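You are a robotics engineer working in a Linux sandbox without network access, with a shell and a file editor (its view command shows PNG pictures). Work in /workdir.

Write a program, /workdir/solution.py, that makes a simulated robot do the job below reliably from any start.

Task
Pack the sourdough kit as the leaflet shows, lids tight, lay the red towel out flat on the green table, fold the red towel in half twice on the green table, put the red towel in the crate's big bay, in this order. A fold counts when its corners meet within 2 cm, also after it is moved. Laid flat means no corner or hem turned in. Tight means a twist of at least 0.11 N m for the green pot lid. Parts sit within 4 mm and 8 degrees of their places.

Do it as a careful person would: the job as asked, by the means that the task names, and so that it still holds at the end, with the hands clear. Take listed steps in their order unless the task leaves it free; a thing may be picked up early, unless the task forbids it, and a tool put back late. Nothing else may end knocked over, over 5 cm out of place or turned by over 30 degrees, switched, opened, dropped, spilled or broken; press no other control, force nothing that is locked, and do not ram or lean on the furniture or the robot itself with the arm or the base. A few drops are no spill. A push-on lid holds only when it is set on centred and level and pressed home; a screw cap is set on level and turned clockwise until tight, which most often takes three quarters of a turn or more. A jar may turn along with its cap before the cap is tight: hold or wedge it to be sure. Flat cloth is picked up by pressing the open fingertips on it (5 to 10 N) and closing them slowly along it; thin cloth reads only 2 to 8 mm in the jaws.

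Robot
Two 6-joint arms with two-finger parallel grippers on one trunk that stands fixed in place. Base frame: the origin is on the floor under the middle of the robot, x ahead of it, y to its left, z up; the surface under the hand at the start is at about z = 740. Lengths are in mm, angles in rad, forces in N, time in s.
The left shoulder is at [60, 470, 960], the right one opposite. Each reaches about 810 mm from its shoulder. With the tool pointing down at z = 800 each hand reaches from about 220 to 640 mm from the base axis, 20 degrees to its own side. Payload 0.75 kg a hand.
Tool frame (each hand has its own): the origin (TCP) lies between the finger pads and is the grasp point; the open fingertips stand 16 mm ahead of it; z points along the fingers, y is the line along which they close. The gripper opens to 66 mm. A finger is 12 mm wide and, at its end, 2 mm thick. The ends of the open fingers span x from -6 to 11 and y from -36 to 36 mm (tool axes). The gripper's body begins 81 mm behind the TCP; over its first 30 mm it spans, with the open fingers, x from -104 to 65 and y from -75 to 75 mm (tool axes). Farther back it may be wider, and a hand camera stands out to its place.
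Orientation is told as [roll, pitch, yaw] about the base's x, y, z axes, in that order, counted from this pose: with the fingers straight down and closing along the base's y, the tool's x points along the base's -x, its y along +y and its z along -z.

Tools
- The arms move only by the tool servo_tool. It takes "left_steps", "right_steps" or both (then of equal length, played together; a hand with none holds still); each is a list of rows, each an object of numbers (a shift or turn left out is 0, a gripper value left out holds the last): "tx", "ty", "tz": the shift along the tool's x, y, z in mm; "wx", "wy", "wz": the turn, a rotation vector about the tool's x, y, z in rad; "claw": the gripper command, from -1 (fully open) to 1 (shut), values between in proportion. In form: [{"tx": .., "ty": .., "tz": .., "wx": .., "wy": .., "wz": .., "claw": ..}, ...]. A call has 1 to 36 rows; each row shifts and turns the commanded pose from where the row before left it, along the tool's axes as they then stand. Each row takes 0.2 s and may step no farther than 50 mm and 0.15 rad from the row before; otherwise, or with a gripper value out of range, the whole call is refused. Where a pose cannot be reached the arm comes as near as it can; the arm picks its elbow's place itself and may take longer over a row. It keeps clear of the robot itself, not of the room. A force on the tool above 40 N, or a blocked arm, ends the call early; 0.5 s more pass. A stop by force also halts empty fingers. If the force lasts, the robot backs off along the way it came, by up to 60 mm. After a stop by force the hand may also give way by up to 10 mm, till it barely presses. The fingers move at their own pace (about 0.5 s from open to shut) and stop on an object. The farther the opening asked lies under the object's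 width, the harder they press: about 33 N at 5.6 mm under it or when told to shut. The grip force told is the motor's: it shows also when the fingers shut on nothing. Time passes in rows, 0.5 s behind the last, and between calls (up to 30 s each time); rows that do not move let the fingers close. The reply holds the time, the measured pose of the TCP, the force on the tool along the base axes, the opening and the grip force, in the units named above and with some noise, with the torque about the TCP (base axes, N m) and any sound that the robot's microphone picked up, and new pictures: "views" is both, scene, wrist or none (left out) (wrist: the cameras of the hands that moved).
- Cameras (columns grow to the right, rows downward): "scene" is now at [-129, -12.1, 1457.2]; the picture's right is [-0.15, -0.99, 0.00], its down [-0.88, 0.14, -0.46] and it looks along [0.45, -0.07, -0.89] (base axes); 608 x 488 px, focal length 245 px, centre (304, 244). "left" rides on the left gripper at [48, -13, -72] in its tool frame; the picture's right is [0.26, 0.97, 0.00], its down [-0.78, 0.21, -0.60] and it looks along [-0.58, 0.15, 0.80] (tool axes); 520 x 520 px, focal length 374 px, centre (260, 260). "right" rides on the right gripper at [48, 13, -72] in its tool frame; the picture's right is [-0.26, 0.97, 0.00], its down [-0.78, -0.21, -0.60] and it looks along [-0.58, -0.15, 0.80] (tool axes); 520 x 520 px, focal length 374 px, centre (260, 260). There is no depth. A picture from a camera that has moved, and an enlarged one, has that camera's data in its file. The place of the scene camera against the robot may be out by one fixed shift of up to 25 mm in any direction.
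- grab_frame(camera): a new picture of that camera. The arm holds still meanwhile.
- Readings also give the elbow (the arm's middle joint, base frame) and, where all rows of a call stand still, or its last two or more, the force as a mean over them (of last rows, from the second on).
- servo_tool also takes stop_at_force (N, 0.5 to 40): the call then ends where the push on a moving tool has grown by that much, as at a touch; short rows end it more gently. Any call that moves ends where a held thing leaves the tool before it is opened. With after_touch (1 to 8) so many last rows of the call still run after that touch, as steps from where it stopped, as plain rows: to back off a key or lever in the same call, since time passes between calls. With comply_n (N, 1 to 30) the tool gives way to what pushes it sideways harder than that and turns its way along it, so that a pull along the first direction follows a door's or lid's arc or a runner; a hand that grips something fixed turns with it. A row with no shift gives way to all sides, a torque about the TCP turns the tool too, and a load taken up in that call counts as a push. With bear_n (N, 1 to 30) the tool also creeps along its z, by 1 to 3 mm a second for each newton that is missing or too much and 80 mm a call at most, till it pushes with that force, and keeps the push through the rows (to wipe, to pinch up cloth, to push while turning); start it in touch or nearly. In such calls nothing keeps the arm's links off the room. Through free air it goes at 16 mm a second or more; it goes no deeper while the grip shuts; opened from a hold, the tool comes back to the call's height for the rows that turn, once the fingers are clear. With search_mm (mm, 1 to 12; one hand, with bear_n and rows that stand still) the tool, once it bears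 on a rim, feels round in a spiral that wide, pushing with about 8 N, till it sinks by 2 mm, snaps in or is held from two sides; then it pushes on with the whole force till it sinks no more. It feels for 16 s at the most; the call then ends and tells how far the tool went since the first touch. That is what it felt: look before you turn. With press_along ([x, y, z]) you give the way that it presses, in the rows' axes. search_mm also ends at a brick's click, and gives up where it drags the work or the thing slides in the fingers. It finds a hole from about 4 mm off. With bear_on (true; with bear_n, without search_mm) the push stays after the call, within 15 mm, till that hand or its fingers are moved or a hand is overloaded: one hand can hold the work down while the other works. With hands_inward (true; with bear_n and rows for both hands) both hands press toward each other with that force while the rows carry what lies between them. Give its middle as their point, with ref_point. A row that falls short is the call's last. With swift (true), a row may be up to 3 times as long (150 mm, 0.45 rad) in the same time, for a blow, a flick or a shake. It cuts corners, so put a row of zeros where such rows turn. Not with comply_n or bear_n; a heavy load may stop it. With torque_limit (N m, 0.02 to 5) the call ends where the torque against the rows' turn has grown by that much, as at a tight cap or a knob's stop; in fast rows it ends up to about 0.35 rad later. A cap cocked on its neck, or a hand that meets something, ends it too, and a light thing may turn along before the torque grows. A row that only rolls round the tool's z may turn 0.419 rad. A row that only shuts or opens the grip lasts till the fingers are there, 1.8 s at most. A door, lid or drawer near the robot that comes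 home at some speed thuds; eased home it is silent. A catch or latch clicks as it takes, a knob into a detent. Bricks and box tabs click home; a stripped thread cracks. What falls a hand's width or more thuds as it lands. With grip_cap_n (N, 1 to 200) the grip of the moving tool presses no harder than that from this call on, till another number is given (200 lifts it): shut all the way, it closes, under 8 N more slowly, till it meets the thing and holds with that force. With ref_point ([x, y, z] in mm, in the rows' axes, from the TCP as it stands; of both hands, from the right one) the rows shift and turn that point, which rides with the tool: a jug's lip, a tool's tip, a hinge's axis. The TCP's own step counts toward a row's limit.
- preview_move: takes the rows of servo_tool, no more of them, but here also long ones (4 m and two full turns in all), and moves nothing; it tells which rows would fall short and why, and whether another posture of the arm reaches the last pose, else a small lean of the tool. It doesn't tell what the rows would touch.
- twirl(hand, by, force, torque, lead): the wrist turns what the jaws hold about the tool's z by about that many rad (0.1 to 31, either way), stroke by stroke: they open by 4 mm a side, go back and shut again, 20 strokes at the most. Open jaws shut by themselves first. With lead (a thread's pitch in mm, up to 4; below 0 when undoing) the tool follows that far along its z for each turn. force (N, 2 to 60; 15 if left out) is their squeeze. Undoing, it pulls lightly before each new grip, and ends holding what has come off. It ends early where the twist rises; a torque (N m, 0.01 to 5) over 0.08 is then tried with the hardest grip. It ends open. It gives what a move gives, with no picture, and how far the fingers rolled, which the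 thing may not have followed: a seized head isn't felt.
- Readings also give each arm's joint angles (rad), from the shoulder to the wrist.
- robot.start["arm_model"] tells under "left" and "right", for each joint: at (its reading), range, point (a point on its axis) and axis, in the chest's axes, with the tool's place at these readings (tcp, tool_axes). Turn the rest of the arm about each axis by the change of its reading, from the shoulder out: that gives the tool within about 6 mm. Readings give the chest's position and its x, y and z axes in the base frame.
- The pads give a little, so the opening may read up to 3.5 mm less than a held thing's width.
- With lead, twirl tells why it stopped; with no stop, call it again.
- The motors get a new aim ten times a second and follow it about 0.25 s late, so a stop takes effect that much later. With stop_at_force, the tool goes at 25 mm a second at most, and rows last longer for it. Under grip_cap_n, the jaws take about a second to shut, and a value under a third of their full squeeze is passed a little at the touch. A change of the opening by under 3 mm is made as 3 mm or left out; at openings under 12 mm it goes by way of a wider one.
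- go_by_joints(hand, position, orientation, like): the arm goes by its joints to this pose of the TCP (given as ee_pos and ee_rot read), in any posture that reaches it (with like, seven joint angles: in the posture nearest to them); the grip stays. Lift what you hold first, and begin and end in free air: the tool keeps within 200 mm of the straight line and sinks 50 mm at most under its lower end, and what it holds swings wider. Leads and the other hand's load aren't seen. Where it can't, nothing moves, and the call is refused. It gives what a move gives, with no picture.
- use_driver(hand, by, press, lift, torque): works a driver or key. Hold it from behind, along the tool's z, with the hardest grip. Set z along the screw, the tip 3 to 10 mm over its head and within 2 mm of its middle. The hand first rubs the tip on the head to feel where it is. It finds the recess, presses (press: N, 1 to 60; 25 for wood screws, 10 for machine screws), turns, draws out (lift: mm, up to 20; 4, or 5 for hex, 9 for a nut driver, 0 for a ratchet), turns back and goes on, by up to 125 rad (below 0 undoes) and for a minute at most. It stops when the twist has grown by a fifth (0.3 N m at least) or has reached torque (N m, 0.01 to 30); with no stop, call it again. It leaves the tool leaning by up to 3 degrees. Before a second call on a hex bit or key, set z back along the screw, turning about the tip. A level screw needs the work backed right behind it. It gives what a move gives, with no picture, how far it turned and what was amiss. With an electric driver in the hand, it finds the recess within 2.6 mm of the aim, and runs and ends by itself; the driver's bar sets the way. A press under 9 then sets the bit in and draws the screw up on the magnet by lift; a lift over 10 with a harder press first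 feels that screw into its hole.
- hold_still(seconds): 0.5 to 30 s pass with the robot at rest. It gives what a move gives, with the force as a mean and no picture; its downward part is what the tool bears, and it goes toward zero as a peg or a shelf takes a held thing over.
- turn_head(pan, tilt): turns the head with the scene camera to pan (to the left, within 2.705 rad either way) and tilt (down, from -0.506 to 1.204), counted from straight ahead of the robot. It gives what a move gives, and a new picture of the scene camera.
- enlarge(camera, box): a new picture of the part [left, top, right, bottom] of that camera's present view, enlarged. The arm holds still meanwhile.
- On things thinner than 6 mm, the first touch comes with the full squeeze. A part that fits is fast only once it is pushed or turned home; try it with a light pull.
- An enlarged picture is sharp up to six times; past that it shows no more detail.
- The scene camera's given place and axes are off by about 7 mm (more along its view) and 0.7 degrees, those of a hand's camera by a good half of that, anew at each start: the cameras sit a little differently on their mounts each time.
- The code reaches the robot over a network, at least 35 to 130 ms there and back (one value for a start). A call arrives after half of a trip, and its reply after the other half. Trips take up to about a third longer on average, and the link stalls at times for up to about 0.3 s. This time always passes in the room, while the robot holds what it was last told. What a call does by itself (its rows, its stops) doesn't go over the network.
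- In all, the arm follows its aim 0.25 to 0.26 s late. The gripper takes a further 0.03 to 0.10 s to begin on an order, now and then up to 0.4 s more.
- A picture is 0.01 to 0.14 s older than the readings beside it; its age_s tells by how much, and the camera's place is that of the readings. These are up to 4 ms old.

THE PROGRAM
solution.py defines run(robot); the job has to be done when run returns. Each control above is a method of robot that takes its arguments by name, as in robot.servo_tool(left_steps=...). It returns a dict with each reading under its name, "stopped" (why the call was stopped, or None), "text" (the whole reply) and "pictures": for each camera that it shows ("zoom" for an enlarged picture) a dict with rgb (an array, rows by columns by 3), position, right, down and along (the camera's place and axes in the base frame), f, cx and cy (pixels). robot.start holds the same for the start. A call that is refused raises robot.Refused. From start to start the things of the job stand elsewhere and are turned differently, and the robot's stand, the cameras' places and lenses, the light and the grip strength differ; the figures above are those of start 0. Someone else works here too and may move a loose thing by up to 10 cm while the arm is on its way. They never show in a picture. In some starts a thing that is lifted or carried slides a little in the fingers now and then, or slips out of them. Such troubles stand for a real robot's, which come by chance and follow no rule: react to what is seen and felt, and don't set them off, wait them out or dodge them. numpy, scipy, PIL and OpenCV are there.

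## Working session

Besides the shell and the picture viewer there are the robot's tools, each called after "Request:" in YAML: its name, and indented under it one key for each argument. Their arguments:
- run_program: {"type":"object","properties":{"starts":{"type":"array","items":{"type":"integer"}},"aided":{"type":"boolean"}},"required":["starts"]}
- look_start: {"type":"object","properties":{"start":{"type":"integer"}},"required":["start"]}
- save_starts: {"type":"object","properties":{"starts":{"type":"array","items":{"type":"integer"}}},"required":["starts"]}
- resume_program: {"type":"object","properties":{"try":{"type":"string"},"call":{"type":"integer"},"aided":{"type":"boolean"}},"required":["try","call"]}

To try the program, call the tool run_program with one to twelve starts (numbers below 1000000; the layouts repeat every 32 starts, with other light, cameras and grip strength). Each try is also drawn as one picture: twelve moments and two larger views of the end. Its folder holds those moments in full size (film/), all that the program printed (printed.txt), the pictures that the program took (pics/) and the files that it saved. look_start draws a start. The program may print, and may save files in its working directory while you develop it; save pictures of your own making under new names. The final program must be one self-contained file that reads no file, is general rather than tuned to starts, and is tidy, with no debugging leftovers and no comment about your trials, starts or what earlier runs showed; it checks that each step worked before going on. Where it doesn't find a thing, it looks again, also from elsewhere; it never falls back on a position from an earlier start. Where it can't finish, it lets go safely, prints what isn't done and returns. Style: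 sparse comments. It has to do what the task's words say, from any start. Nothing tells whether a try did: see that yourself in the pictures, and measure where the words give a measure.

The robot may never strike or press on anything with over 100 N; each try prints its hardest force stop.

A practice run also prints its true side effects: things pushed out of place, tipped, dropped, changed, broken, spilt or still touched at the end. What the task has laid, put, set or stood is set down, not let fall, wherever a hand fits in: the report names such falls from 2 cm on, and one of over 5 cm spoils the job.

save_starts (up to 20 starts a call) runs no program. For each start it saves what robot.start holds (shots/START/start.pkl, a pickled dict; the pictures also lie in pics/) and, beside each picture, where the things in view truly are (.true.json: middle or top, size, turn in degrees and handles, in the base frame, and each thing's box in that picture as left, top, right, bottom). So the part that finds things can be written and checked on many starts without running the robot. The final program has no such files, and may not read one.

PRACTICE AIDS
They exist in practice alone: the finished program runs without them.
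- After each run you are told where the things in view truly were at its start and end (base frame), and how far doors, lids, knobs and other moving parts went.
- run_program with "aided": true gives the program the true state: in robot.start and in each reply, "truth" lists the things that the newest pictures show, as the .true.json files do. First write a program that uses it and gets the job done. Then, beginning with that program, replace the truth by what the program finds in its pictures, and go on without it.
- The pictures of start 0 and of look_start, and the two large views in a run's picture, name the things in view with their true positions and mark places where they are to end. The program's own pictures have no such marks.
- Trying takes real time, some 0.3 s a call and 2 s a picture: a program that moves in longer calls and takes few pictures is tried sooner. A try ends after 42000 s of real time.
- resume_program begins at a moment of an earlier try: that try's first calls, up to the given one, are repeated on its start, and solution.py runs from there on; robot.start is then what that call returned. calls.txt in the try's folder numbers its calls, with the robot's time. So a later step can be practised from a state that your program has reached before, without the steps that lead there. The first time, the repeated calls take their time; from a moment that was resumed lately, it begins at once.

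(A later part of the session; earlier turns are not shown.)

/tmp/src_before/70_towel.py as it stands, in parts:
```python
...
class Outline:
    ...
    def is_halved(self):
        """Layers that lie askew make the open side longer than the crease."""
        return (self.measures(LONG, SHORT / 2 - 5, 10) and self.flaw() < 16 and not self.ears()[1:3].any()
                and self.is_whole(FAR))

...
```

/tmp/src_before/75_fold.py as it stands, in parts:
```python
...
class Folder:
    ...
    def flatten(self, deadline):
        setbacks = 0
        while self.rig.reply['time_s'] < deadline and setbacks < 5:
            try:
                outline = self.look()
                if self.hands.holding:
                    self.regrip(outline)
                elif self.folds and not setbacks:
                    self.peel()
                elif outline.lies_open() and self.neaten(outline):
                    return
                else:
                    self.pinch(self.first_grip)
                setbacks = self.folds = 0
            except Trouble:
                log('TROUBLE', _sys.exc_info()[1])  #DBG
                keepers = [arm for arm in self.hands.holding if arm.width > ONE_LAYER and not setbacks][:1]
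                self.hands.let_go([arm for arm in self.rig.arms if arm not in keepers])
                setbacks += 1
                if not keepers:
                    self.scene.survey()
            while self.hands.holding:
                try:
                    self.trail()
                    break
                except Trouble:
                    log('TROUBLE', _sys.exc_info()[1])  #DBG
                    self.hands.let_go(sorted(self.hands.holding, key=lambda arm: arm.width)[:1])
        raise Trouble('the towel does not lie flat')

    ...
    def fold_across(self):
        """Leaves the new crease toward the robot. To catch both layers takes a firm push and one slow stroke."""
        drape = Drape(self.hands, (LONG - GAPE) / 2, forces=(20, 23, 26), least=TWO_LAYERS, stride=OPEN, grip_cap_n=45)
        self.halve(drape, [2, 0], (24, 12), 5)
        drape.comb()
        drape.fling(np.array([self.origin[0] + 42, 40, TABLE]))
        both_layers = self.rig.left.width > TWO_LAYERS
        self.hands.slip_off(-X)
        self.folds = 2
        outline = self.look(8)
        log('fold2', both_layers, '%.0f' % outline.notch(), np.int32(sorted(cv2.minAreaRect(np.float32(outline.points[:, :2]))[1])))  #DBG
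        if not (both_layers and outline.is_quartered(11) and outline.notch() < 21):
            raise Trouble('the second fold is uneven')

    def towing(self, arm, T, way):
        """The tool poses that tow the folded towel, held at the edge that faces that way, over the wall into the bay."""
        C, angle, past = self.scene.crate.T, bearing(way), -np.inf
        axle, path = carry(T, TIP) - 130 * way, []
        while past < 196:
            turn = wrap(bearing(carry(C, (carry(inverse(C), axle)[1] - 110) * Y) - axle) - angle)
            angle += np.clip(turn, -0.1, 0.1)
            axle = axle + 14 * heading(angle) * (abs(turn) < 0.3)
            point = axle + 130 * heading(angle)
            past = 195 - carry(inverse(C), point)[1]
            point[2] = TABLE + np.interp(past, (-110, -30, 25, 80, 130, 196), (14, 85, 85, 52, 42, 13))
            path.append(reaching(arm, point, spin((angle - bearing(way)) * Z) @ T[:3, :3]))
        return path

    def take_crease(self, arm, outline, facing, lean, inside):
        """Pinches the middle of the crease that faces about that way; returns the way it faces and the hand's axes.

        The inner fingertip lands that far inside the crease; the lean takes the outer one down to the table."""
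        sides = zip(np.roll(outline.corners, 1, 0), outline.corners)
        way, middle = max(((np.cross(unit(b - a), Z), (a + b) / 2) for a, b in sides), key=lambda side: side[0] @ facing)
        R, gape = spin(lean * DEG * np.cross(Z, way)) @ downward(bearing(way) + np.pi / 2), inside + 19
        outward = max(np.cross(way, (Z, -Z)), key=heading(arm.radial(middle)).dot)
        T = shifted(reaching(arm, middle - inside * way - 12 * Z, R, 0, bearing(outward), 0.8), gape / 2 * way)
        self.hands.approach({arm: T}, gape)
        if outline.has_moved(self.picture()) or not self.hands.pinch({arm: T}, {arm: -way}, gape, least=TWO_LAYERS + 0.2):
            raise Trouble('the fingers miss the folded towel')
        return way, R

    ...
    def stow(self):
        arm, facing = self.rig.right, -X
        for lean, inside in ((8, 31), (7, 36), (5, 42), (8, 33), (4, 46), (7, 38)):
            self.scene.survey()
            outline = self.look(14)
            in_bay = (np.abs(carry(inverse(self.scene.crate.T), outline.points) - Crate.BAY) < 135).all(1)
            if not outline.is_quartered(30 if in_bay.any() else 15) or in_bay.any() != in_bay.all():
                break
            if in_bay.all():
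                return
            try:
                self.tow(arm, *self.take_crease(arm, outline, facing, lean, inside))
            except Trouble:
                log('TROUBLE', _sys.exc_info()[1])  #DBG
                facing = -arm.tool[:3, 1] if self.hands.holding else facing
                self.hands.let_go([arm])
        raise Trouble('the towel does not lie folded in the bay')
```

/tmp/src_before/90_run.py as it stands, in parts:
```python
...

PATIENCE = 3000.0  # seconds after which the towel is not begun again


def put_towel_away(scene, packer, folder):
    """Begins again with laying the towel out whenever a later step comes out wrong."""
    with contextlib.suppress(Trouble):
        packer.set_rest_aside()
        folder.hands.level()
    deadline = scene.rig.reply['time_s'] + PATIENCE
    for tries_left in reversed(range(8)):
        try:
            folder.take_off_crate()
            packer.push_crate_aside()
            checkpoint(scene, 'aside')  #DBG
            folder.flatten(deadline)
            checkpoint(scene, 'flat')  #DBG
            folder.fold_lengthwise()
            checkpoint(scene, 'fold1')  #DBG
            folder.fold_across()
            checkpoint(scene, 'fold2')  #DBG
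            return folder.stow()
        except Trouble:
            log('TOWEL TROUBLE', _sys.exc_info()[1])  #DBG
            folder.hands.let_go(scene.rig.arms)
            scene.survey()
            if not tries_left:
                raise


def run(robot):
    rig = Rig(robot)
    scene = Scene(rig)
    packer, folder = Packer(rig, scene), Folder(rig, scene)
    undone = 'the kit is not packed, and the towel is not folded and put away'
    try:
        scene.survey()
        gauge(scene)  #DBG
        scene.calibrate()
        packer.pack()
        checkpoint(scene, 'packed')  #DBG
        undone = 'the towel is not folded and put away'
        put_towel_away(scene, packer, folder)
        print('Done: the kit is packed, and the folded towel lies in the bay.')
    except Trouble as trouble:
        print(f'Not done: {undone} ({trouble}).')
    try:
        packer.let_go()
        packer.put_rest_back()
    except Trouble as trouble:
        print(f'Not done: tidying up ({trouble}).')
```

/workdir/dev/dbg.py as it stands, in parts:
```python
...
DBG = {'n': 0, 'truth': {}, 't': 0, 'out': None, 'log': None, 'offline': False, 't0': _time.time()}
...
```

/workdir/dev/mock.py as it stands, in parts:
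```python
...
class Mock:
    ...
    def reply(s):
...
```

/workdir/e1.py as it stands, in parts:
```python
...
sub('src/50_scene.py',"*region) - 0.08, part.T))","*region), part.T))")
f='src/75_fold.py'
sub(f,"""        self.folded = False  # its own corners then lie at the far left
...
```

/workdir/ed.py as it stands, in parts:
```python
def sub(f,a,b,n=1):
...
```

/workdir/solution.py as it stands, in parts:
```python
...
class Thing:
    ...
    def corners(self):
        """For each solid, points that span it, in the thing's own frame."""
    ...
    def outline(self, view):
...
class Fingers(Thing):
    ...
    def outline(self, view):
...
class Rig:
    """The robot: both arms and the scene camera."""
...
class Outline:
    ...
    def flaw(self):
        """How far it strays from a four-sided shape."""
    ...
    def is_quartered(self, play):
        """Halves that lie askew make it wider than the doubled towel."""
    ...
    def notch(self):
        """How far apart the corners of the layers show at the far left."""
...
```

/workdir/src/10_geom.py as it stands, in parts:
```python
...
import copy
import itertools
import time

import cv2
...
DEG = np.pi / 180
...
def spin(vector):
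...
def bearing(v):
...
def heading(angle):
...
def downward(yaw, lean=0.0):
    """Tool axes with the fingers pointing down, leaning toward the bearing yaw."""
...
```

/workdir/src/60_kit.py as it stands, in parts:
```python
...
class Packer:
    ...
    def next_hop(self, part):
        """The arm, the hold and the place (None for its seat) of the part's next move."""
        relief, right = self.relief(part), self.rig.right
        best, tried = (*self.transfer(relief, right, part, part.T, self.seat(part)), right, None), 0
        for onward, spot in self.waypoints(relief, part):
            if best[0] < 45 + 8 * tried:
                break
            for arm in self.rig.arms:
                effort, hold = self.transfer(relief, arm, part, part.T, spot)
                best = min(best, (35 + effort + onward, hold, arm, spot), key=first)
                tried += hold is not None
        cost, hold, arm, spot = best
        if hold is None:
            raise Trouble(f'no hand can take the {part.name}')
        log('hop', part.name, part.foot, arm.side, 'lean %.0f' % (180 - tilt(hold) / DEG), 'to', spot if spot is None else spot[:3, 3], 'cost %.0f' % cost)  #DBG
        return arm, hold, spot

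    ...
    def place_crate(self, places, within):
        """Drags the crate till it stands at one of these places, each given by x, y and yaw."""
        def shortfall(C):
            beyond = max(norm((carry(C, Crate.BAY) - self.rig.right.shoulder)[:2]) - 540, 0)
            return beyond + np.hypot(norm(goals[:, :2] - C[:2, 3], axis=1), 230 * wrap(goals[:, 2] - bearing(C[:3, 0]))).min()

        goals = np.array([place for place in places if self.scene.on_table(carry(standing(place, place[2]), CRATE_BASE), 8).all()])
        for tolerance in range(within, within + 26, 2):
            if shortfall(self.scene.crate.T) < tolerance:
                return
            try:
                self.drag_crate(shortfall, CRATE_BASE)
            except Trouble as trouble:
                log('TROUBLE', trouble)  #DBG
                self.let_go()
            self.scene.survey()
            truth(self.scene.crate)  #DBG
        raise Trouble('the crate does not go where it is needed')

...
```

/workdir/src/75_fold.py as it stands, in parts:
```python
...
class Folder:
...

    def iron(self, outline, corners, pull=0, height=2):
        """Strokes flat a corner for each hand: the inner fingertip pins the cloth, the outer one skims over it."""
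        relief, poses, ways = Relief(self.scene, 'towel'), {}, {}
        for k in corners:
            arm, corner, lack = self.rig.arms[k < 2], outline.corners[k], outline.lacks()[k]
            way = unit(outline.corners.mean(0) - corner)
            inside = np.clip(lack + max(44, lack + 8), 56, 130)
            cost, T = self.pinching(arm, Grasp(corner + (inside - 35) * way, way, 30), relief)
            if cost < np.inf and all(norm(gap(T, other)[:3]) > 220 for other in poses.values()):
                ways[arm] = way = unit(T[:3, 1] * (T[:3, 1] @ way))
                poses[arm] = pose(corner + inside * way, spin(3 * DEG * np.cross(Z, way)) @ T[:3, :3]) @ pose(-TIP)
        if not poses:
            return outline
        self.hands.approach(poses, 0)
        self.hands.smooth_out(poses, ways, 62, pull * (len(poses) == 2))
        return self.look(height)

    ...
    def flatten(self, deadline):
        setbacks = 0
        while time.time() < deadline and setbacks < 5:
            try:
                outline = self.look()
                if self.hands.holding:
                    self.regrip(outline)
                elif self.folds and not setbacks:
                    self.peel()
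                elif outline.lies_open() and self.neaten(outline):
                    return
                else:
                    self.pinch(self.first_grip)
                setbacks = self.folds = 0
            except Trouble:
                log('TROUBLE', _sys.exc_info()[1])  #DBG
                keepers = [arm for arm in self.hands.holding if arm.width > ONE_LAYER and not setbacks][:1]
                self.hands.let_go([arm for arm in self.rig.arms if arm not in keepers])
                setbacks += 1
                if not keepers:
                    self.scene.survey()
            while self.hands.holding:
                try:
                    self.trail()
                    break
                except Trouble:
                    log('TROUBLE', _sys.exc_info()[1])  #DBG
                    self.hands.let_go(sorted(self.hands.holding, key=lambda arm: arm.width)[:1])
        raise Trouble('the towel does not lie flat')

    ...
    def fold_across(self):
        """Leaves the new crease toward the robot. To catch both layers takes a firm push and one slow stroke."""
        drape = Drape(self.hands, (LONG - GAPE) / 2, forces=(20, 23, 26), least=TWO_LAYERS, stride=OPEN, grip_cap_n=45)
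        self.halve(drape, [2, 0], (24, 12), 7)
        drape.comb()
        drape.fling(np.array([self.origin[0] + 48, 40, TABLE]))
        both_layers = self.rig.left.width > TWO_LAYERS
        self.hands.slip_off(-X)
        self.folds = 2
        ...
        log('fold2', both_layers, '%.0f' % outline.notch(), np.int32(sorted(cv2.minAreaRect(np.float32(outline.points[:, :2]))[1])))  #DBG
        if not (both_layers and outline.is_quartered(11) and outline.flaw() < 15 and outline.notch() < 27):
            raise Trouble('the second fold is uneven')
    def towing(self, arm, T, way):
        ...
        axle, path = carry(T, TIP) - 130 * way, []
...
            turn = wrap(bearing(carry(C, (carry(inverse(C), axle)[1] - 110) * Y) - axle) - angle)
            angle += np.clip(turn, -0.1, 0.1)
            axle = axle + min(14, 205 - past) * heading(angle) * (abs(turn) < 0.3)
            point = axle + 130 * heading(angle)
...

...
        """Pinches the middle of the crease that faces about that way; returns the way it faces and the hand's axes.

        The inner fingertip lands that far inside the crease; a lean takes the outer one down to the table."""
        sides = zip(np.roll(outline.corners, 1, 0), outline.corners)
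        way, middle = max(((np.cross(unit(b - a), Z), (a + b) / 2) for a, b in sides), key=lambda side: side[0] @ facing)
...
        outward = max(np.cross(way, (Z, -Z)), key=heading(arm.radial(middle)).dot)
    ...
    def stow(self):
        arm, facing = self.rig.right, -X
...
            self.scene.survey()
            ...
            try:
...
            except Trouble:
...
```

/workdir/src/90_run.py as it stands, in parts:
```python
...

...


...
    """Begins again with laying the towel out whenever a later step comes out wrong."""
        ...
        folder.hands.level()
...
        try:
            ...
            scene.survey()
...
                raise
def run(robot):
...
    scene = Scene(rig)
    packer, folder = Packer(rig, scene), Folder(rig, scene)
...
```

```bash
cd /workdir; export OMP_NUM_THREADS=1; cat > /tmp/p.py <<'EOF'
exec(open('/workdir/ed.py').read())
F='src/75_fold.py'
sub(F,"def iron(self, outline, corners, pull=0, height=2, arms=None):","def iron(self, outline, corners, pull=0, height=2):")
sub(F,"(arms or self.rig.arms)[-(k < 2)], outline.corners[k]","self.rig.arms[k < 2], outline.corners[k]")
sub(F,"outline.is_quartered(11) and outline.notch() < 21","outline.is_quartered(11) and outline.flaw() < 15 and outline.notch() < 27")
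sub(F,"while past < 196:","while past < 203:")
sub(F,"axle + 14 * heading(angle)","axle + min(14, 205 - past) * heading(angle)")
sub(F,"def take_crease(self, arm, outline, facing, lean, inside):","def take_crease(self, arm, outline, facing, inside):")
sub(F,"spin(lean * DEG * np.cross(Z, way)) @ downward(bearing(way) + np.pi / 2)","spin(12 * DEG * np.cross(Z, way)) @ downward(bearing(way) + np.pi / 2)")
sub(F,"; the lean takes the outer one down","; a lean takes the outer one down")
sub(F,"for lean, inside in ((12, 37), (13, 34), (11, 42), (12, 37), (12, 37)):","for inside in (37, 37, 42, 34, 40, 37):")
sub(F,"facing, lean, inside))","facing, inside))")
sub(F,"while self.rig.reply['time_s'] < deadline","while time.time() < deadline")
R='src/90_run.py'
sub(R,"PATIENCE = 3000.0  # seconds after which the towel is not begun again","PATIENCE = 15000.0  # seconds of real time after which the towel is not begun again")
sub(R,"def put_towel_away(scene, packer, folder):","def put_towel_away(scene, packer, folder, deadline):")
sub(R,"    deadline = scene.rig.reply['time_s'] + PATIENCE\n","")
sub(R,"reversed(range(8))","reversed(range(12))")
sub(R,"if not tries_left:","if not tries_left or time.time() > deadline:")
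sub(R,"    rig = Rig(robot)\n","    rig, deadline = Rig(robot), time.time() + PATIENCE\n")
sub(R,"        put_towel_away(scene, packer, folder)","        put_towel_away(scene, packer, folder, deadline)")
sub('src/10_geom.py',"import itertools\n","import itertools\nimport time\n")
EOF
python3 /tmp/p.py; cat dev/x9.py; cat build.py; python3 build.py final; head -30 solution.py; grep -n "DBG\|log(\|_sys\|open(" solution.py; python3 -m pyflakes solution.py 2>&1 | head; diff -r runs/src_048 src | grep "^[<>]" | wc -l
```

```text
def run(robot):
    global TWO_LAYERS
    rig, s, more = restore(robot); f = Folder(rig, s); p = Packer(rig, s)
    s.pots, s.lids, s.packed, s.parts = [], [], [], []; s.rest.T = None
    s.survey = lambda *a: None; TWO_LAYERS = 1; P0 = robot.P.copy(); Outline.is_quartered = lambda *s: True
    for edge, cx, cy, yaw in ((305, 550, -360, 0), (190, 450, -410, 20)):
        log('VARIANT', edge, cx, cy); s.table.T = standing((edge + 350, 0)); s.crate.T = standing((cx, cy), yaw * DEG); robot.P[:] = P0
        def strip():
            x = max(f.origin[0] + 52, 355); robot.P[:] = np.array([x, .4 * x - 50, 741]) + np.abs(robot.U[:, :1] - SHORT / 2) * heading(25 * DEG) + (robot.U[:, 1:] - LONG / 2) * heading(115 * DEG)
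        for step in [lambda: f.flatten(rig.reply['time_s'] + 100), f.fold_lengthwise, strip, f.fold_across, f.stow]:
            try: step()
            except Trouble as e: log('TROUBLE', e); f.hands.let_go(rig.arms)
import sys,glob,re
# build.py [final] [extra files...]
args=sys.argv[1:]; final='final' in args; extra=[a for a in args if a.endswith('.py')]
out=next((a[2:] for a in args if a.startswith('o=')),'solution.py')
parts=[open(f).read().rstrip('\n') for f in sorted(glob.glob('/workdir/src/*.py'))]
s='\n\n\n'.join(parts)+'\n'
if final: s=''.join(l for l in s.splitlines(True) if '#DBG' not in l)
else: s+='\n\n'+open('/workdir/dev/dbg.py').read()+''.join('\n\n'+open(f).read() for f in extra)
open(out,'w').write(s); compile(s,out,'exec')
"""Packs the sourdough kit, lays out and folds the red towel and puts it in the crate's bay."""
import collections
import contextlib
import copy
import itertools
import time

import cv2
import numpy as np
from scipy import ndimage, stats
from scipy.spatial import cKDTree
from scipy.spatial.transform import Rotation

TABLE = 740.0
DEG = np.pi / 180
X, Y, Z = np.eye(3)
norm = np.linalg.norm


class Trouble(Exception):
    """A step did not work."""


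# ---------------------------------------------------------------- geometry

def first(option):
    return option[0]


def spin(vector):
102:# Each tint is a stretch in the plane of log(R/G) and log(B/G), with a tolerance.
123:        logs = np.log(self.rgb + 6)
438:    soft = cv2.GaussianBlur(np.log(view.rgb + 15), (0, 0), 2.5)
453:    soft = cv2.GaussianBlur(np.log(view.rgb + 15).mean(2), (0, 0), 1.5)
1893:    def lies_open(self):
2292:        if close and outline.lies_open():
2435:                elif outline.lies_open() and self.neaten(outline):
python3.13: No module named pyflakes
62
```

```bash
cd /workdir; cat dev/mock.py | cut -c1-260
```

```text
# crude towel mock: catches Python errors and reach problems.  usage: mock.py ckfile [seed]
exec(open('/workdir/dev/lib.py').read())
import base64,zlib
class Mock:
    class Refused(Exception): pass
    def __init__(s,st,seed):
        s.cmd={a['side']:a['command'].copy() for a in st['arms']}; s.w={'left':66.,'right':66.}; s.pin={}; s.q={}; s.t=0; s.rig=None
        n,m=13,15; s.U=np.stack(np.meshgrid(np.linspace(0,SHORT,n),np.linspace(0,LONG,m),indexing='ij'),-1).reshape(-1,2); I=np.arange(n*m).reshape(n,m)
        s.Q=np.stack([I[:-1,:-1],I[1:,:-1],I[1:,1:],I[:-1,1:]],-1).reshape(-1,4); s.E=[]
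        for p in (0,1): s.E+=[(I[p:-1:2].ravel(),I[p+1::2].ravel(),1),(I[:,p:-1:2].ravel(),I[:,p+1::2].ravel(),1),(I[p:-1:2,:-1].ravel(),I[p+1::2,1:].ravel(),.5),(I[p:-1:2,1:].ravel(),I[p+1::2,:-1].ravel(),.5)]
        r=np.random.default_rng(seed); P=s.U-s.U.mean(0)
        for k in range(3*(seed>0)):
            h=heading(r.uniform(0,7))[:2]; d=(P-P.mean(0))@h-r.uniform(10,50); P=P-2*np.maximum(d,0)[:,None]*h
        s.P=np.c_[P-P.mean(0)+(450,40),np.full(len(P),741.)]; s.start=s.reply()
    def tip(s,h):
        a=getattr(s.rig,h); return carry(a.true(backward(a.shoulder,s.read[h]),a.errors),TIP)
    def reply(s):
        s.read={}
        for h,T in s.cmd.items():
            sh=np.array([60,470 if h=='left' else -470,960.]); q=backward(sh,T); w=weight_moments(q); q=q+2.9*w/1000; fr=np.array([4,3.6+1.15*abs(w[1]),7,2.2,1.8,5])/1000; s.q[h]=np.clip(s.q.get(h,q),q-fr,q+fr); s.read[h]=forward(sh,s.q[h])[0]
            if norm(wrist(T)-sh)>612: print('  OUT OF REACH',h,T[:3,3],norm(wrist(T)-sh))
            if s.rig: s.read[h]=shifted(s.read[h],max(742-s.tip(h)[2],0)*Z)
        if len(s.pin)==2:
            d=s.tip('left')-s.tip('right'); e=max(norm(d)-norm(s.U[s.pin['left']]-s.U[s.pin['right']]),0)/2*unit(d)
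            s.read={'left':shifted(s.read['left'],-e),'right':shifted(s.read['right'],e)}
        r={'stopped':None,'time_s':s.t,'pictures':{}}
        for h,T in s.read.items(): r.update({h+'_ee_pos':T[:3,3],h+'_ee_rot':Rotation.from_matrix(T[:3,:3]@downward(0).T).as_euler('xyz'),h+'_grip_width':s.w[h],h+'_ft_force':[0,0,0],h+'_ft_torque':[0,0,0]})
        return r
    def close(s):
        A=[getattr(s.rig,h) for h in s.cmd]; T=[a.true(backward(a.shoulder,s.read[a.side]),a.errors) for a in A]
        s.near=min(s.near,cKDTree(limb(A[0],T[0])).query(limb(A[1],T[1]))[0].min()); s.hard=np.maximum(s.hard,[a.strain(t) for a,t in zip(A,T)])
    def hold_still(s,seconds): return s.reply()
    def servo_tool(s,left_steps=(),right_steps=(),**k):
        assert 0<max(len(left_steps),len(right_steps))<=36 and (not left_steps or not right_steps or len(left_steps)==len(right_steps))
        s.near,s.hard=999,0
        for rows in itertools.zip_longest(left_steps,right_steps,fillvalue={}):
            old={h:s.tip(h) for h in s.cmd}; s.t+=.2
            for h,row in zip(('left','right'),rows):
                s.cmd[h]=s.cmd[h]@nudged(pose(),np.array([row.get(x,0) for x in ROW_KEYS],float))
                if 'claw' in row:
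                    assert abs(row['claw'])<=1; s.w[h]=(1-row['claw'])*33
                    if s.w[h]>8: s.pin.pop(h,None)
                    elif s.w[h]<1:
                        d=norm(s.P-old[h],axis=1)
                        if d.min()<24: s.pin[h]=d.argmin(); s.w[h]=2.5
            s.reply(); s.close(); new={h:s.tip(h) for h in s.cmd}
            for f in np.linspace(0,1,13)[1:] if s.pin else ():
                P0=s.P.copy(); s.P[:,2]-=4
                for _ in range(4):
                    for a,b,k in s.E:
                        d=s.P[b]-s.P[a]; l=norm(d,axis=1)[:,None]+1e-6; c=d*(1-norm(s.U[b]-s.U[a],axis=1)[:,None]/l)*k/2; s.P[a]+=c; s.P[b]-=c
                    low=s.P[:,2]<741.5; s.P[low]+=.3*(P0[low]-s.P[low])*(1,1,0)
                    for h,i in s.pin.items():
                        p=old[h]+f*(new[h]-old[h]); d=s.P-p; s.P=p+d*np.minimum(norm(s.U-s.U[i],axis=1)/(norm(d,axis=1)+1e-6),1)[:,None]
                    s.P[:,2]=np.maximum(s.P[:,2],741)
        s.t+=.6
        if s.near<40 or max(s.hard)>.75: print('   near %.0f strain'%s.near,s.hard)
        return s.reply()
    def enlarge(s,camera,box):
        H=s.rig.head; k=H.size[0]/(box[2]-box[0]); c=(H.centre+.5-box[:2])*k; I=np.zeros((488,608,3),np.uint8); I[:]=80,105,89
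        d=(s.P-H.eye)@H.T[:3,:3]; u=d[:,:2]/d[:,2:]*H.f*k+c-.5
        for q in s.Q: cv2.fillConvexPoly(I,cv2.convexHull(np.int32(u[q]*8)),(150,55,45),8,3)
        return {'pictures':{'zoom':{'rgb':I,'f':H.f*k,'cx':c[0],'cy':c[1]}}}
st=pickle.load(open(sys.argv[1],'rb')); st['more']['name']='mock'; STATE=base64.b64encode(zlib.compress(pickle.dumps({0:st})))
exec(open(sys.argv[3]).read()); snap=checkpoint=lambda *a,**k:None
def show_outline(v,o): print("  look %.2f %.0f"%(o.area,o.flaw()),o.sides,np.int32(o.corners[:,:2]).tolist())
Outline.stripe_depths=lambda s,a,b:np.full(14,34.)
robot=Mock(st,int(sys.argv[2])); _restore=restore
def restore(robot):
    r=_restore(robot); robot.rig=r[0]; return r
run(robot); print('time',robot.t)
```

```bash
cd /workdir; export OMP_NUM_THREADS=1; grep -h -B3 " fold1 " runs/048_start*/out.txt | grep "look area" | cut -d'[' -f2 | awk '{print $2, $4}' | tr -d ']' | tr '\n' ';'; echo; sed -i "s/rig.reply\['time_s'\] + 100/time.time() + 4/" dev/x9.py; timeout 200 python3 dev/mock.py runs/021_start10/ck_0172_flat.pkl 0 dev/x9.py 2>&1 | grep -E "TROUBLE|VARIANT|Error|line |time|OUT OF|fold[12]|lean 1[2-9] .* 5[038] 9" | cut -c1-130; timeout 200 python3 dev/kmock.py 29 13 2>&1 | tail -8 | cut -c1-150; python3 build.py final; python3 - <<'EOF'
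import symtable,builtins
src=open('solution.py').read(); ns={}; exec(src,ns)
def walk(t):
    for s in t.get_symbols():
        if s.is_global() and s.is_referenced() and s.get_name() not in ns and not hasattr(builtins,s.get_name()): print('undefined',s.get_name(),t.get_name())
        if t.get_type()=='function' and s.is_local() and not s.is_referenced() and not s.is_parameter() and s.get_name()!='_' and not any(s.get_name() in [x.get_name() for x in c.get_symbols()] for c in t.get_children()): print('unused',s.get_name(),t.get_name())
    for c in t.get_children(): walk(c)
walk(symtable.symtable(src,'s','exec'))
import re
for n in set(re.findall(r'def (\w+)',src))|set(re.findall(r'^([A-Z_]+) =',src,re.M)):
    if len(re.findall(r'\b'+n+r'\b',src))<2: print('once',n)
print(len(src.splitlines()))
EOF
cp -r src runs/src_055
```

```text
170. 175.1;164.1 175.3;173.3 172.4;171.2 171.6;175.6 174.6;176. 177.7;170.1 177.1;169.6 174.8;170.7 171.4;169. 169.5;178.5 166.;171.7 170.1;171.2 168.2;171. 172.8;167.3 174.9;171.8 171.3;173. 170.6;165.6 177.1;
VARIANT 305 550 -360
fold1 [34 34 34 34 34 34 34 34 34 34 34 34 34 34] [ True False False  True] True
TROUBLE the first fold is uneven
fold2 True 2 [151 232]
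TROUBLE the second fold is uneven
pinch right [399.71  51.81 742.  ] lean 12 [-2.84 -5.64  0.  ] 2.5 53 9
TROUBLE the towel does not lie folded in the bay
VARIANT 190 450 -410
TROUBLE the towel does not lie flat
fold1 [34 34 34 34 34 34 34 34 34 34 34 34 34 34] [ True False  True False] False
TROUBLE the first fold is uneven
fold2 True 2 [156 239]
TROUBLE the second fold is uneven
pinch right [353.02  55.04 742.  ] lean 12 [-2.67 -5.68  0.01] 2.5 53 9
TROUBLE the towel does not lie folded in the bay
time 409.99999999999005
felt [ 0.04  0.02 -0.5 ] 0.0
DROP yellow pot towel tilt 0
TROUBLE the yellow pot slipped out of the fingers
DROP blue pot deck tilt 0
TROUBLE the blue pot slipped out of the fingers
   STRAIN 1.08 ['place_crate', 'survey', 'park', 'follow']
   STRAIN 1.09 ['place_crate', 'survey', 'park', 'follow']
time 834.9999999999959
undefined x top
undefined y top
undefined z top
unused labels blobs
undefined self top
unused slot markings
unused side hulls
unused soft slide
unused soft faint_places
unused count rows
unused at genexpr
unused corner overview
unused j overview
unused centre find_crate
unused a find_crate
unused b find_crate
unused angle find_crate
unused middle find_on_crate
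unused cost next_hop
unused trouble place_crate
unused limit push_crate_aside
unused relief move_rest
unused trouble move_rest
unused trouble pack
unused run __init__
unused core limb
unused shift jaws
unused tip level
unused along poses
unused legs fling
unused relief regrip
unused middle stretch
unused top trail
unused lacks smooth
2591
```

```bash
cd /workdir; export OMP_NUM_THREADS=1; sed -i "s/except Trouble as trouble:/except Trouble:/; s/log('TROUBLE', trouble)/log('TROUBLE', _sys.exc_info()[1])/; s/cost, hold, arm, spot = best/_, hold, arm, spot = best/; s/'cost %.0f' % cost)/'cost %.0f' % best[0])/" src/60_kit.py; sed -i 's|SHORT / 2 - 5, 10)|SHORT / 2 - 7, 10)|' src/70_towel.py; diff -r runs/src_055 src | grep "^>" | cut -c1-120; timeout 100 python3 dev/kmock.py 29 2>&1 | tail -1; python3 build.py final; rm -r runs/src_055; cp -r src runs/src_055; cp solution.py runs/final_055.py; grep -c "DBG" solution.py; tail -75 solution.py
```

```text
>         _, hold, arm, spot = best
>         log('hop', part.name, part.foot, arm.side, 'lean %.0f' % (180 - tilt(hold) / DEG), 'to', spot if spot is None 
>             except Trouble:
>                 log('TROUBLE', _sys.exc_info()[1])  #DBG
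>             except Trouble:
>                 log('TROUBLE', _sys.exc_info()[1])  #DBG
>             except Trouble:
>                 log('TROUBLE', _sys.exc_info()[1])  #DBG
>         return (self.measures(LONG, SHORT / 2 - 7, 10) and self.flaw() < 16 and not self.ears()[1:3].any()
time 803.3999999999955
0
        way, middle = max(((np.cross(unit(b - a), Z), (a + b) / 2) for a, b in sides), key=lambda side: side[0] @ facing)
        R, gape = spin(12 * DEG * np.cross(Z, way)) @ downward(bearing(way) + np.pi / 2), inside + 16
        outward = max(np.cross(way, (Z, -Z)), key=heading(arm.radial(middle)).dot)
        T = shifted(reaching(arm, middle - inside * way - 12 * Z, R, 0, bearing(outward), 0.8), gape / 2 * way)
        self.hands.approach({arm: T}, gape)
        if outline.has_moved(self.picture()) or not self.hands.pinch({arm: T}, {arm: -way}, gape, least=TWO_LAYERS + 0.2):
            raise Trouble('the fingers miss the folded towel')
        return way, R

    def tow(self, arm, way, R):
        self.hands.move(*[{arm: T} for T in self.towing(arm, pose(arm.tip, R) @ pose(-TIP), way)], speed=160)
        self.hands.slip_off(-self.scene.crate.T[:3, 1], 12)

    def stow(self):
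        arm, facing = self.rig.right, -X
        for inside in (37, 37, 42, 34, 40, 37):
            self.scene.survey()
            outline = self.look(14)
            in_bay = (np.abs(carry(inverse(self.scene.crate.T), outline.points) - Crate.BAY) < 135).all(1)
            if not outline.is_quartered(30 if in_bay.any() else 15) or in_bay.any() != in_bay.all():
                break
            if in_bay.all():
                return
            try:
                self.tow(arm, *self.take_crease(arm, outline, facing, inside))
            except Trouble:
                facing = -arm.tool[:3, 1] if self.hands.holding else facing
                self.hands.let_go([arm])
        raise Trouble('the towel does not lie folded in the bay')


# ---------------------------------------------------------------- the job

PATIENCE = 15000.0  # seconds of real time after which the towel is not begun again


def put_towel_away(scene, packer, folder, deadline):
    """Begins again with laying the towel out whenever a later step comes out wrong."""
    with contextlib.suppress(Trouble):
        packer.set_rest_aside()
        folder.hands.level()
    for tries_left in reversed(range(12)):
        try:
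            folder.take_off_crate()
            packer.push_crate_aside()
            folder.flatten(deadline)
            folder.fold_lengthwise()
            folder.fold_across()
            return folder.stow()
        except Trouble:
            folder.hands.let_go(scene.rig.arms)
            scene.survey()
            if not tries_left or time.time() > deadline:
                raise


def run(robot):
    rig, deadline = Rig(robot), time.time() + PATIENCE
    scene = Scene(rig)
    packer, folder = Packer(rig, scene), Folder(rig, scene)
    undone = 'the kit is not packed, and the towel is not folded and put away'
    try:
        scene.survey()
        scene.calibrate()
        packer.pack()
        undone = 'the towel is not folded and put away'
        put_towel_away(scene, packer, folder, deadline)
        print('Done: the kit is packed, and the folded towel lies in the bay.')
    except Trouble as trouble:
        print(f'Not done: {undone} ({trouble}).')
    try:
        packer.let_go()
        packer.put_rest_back()
    except Trouble as trouble:
        print(f'Not done: tidying up ({trouble}).')
```

```bash
cd /workdir; cmp solution.py runs/final_055.py && grep -n "^PATIENCE" solution.py; ls -d runs/05[4-9]*
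```

```text
2550:PATIENCE = 15000.0  # seconds of real time after which the towel is not begun again
runs/054_start2
```

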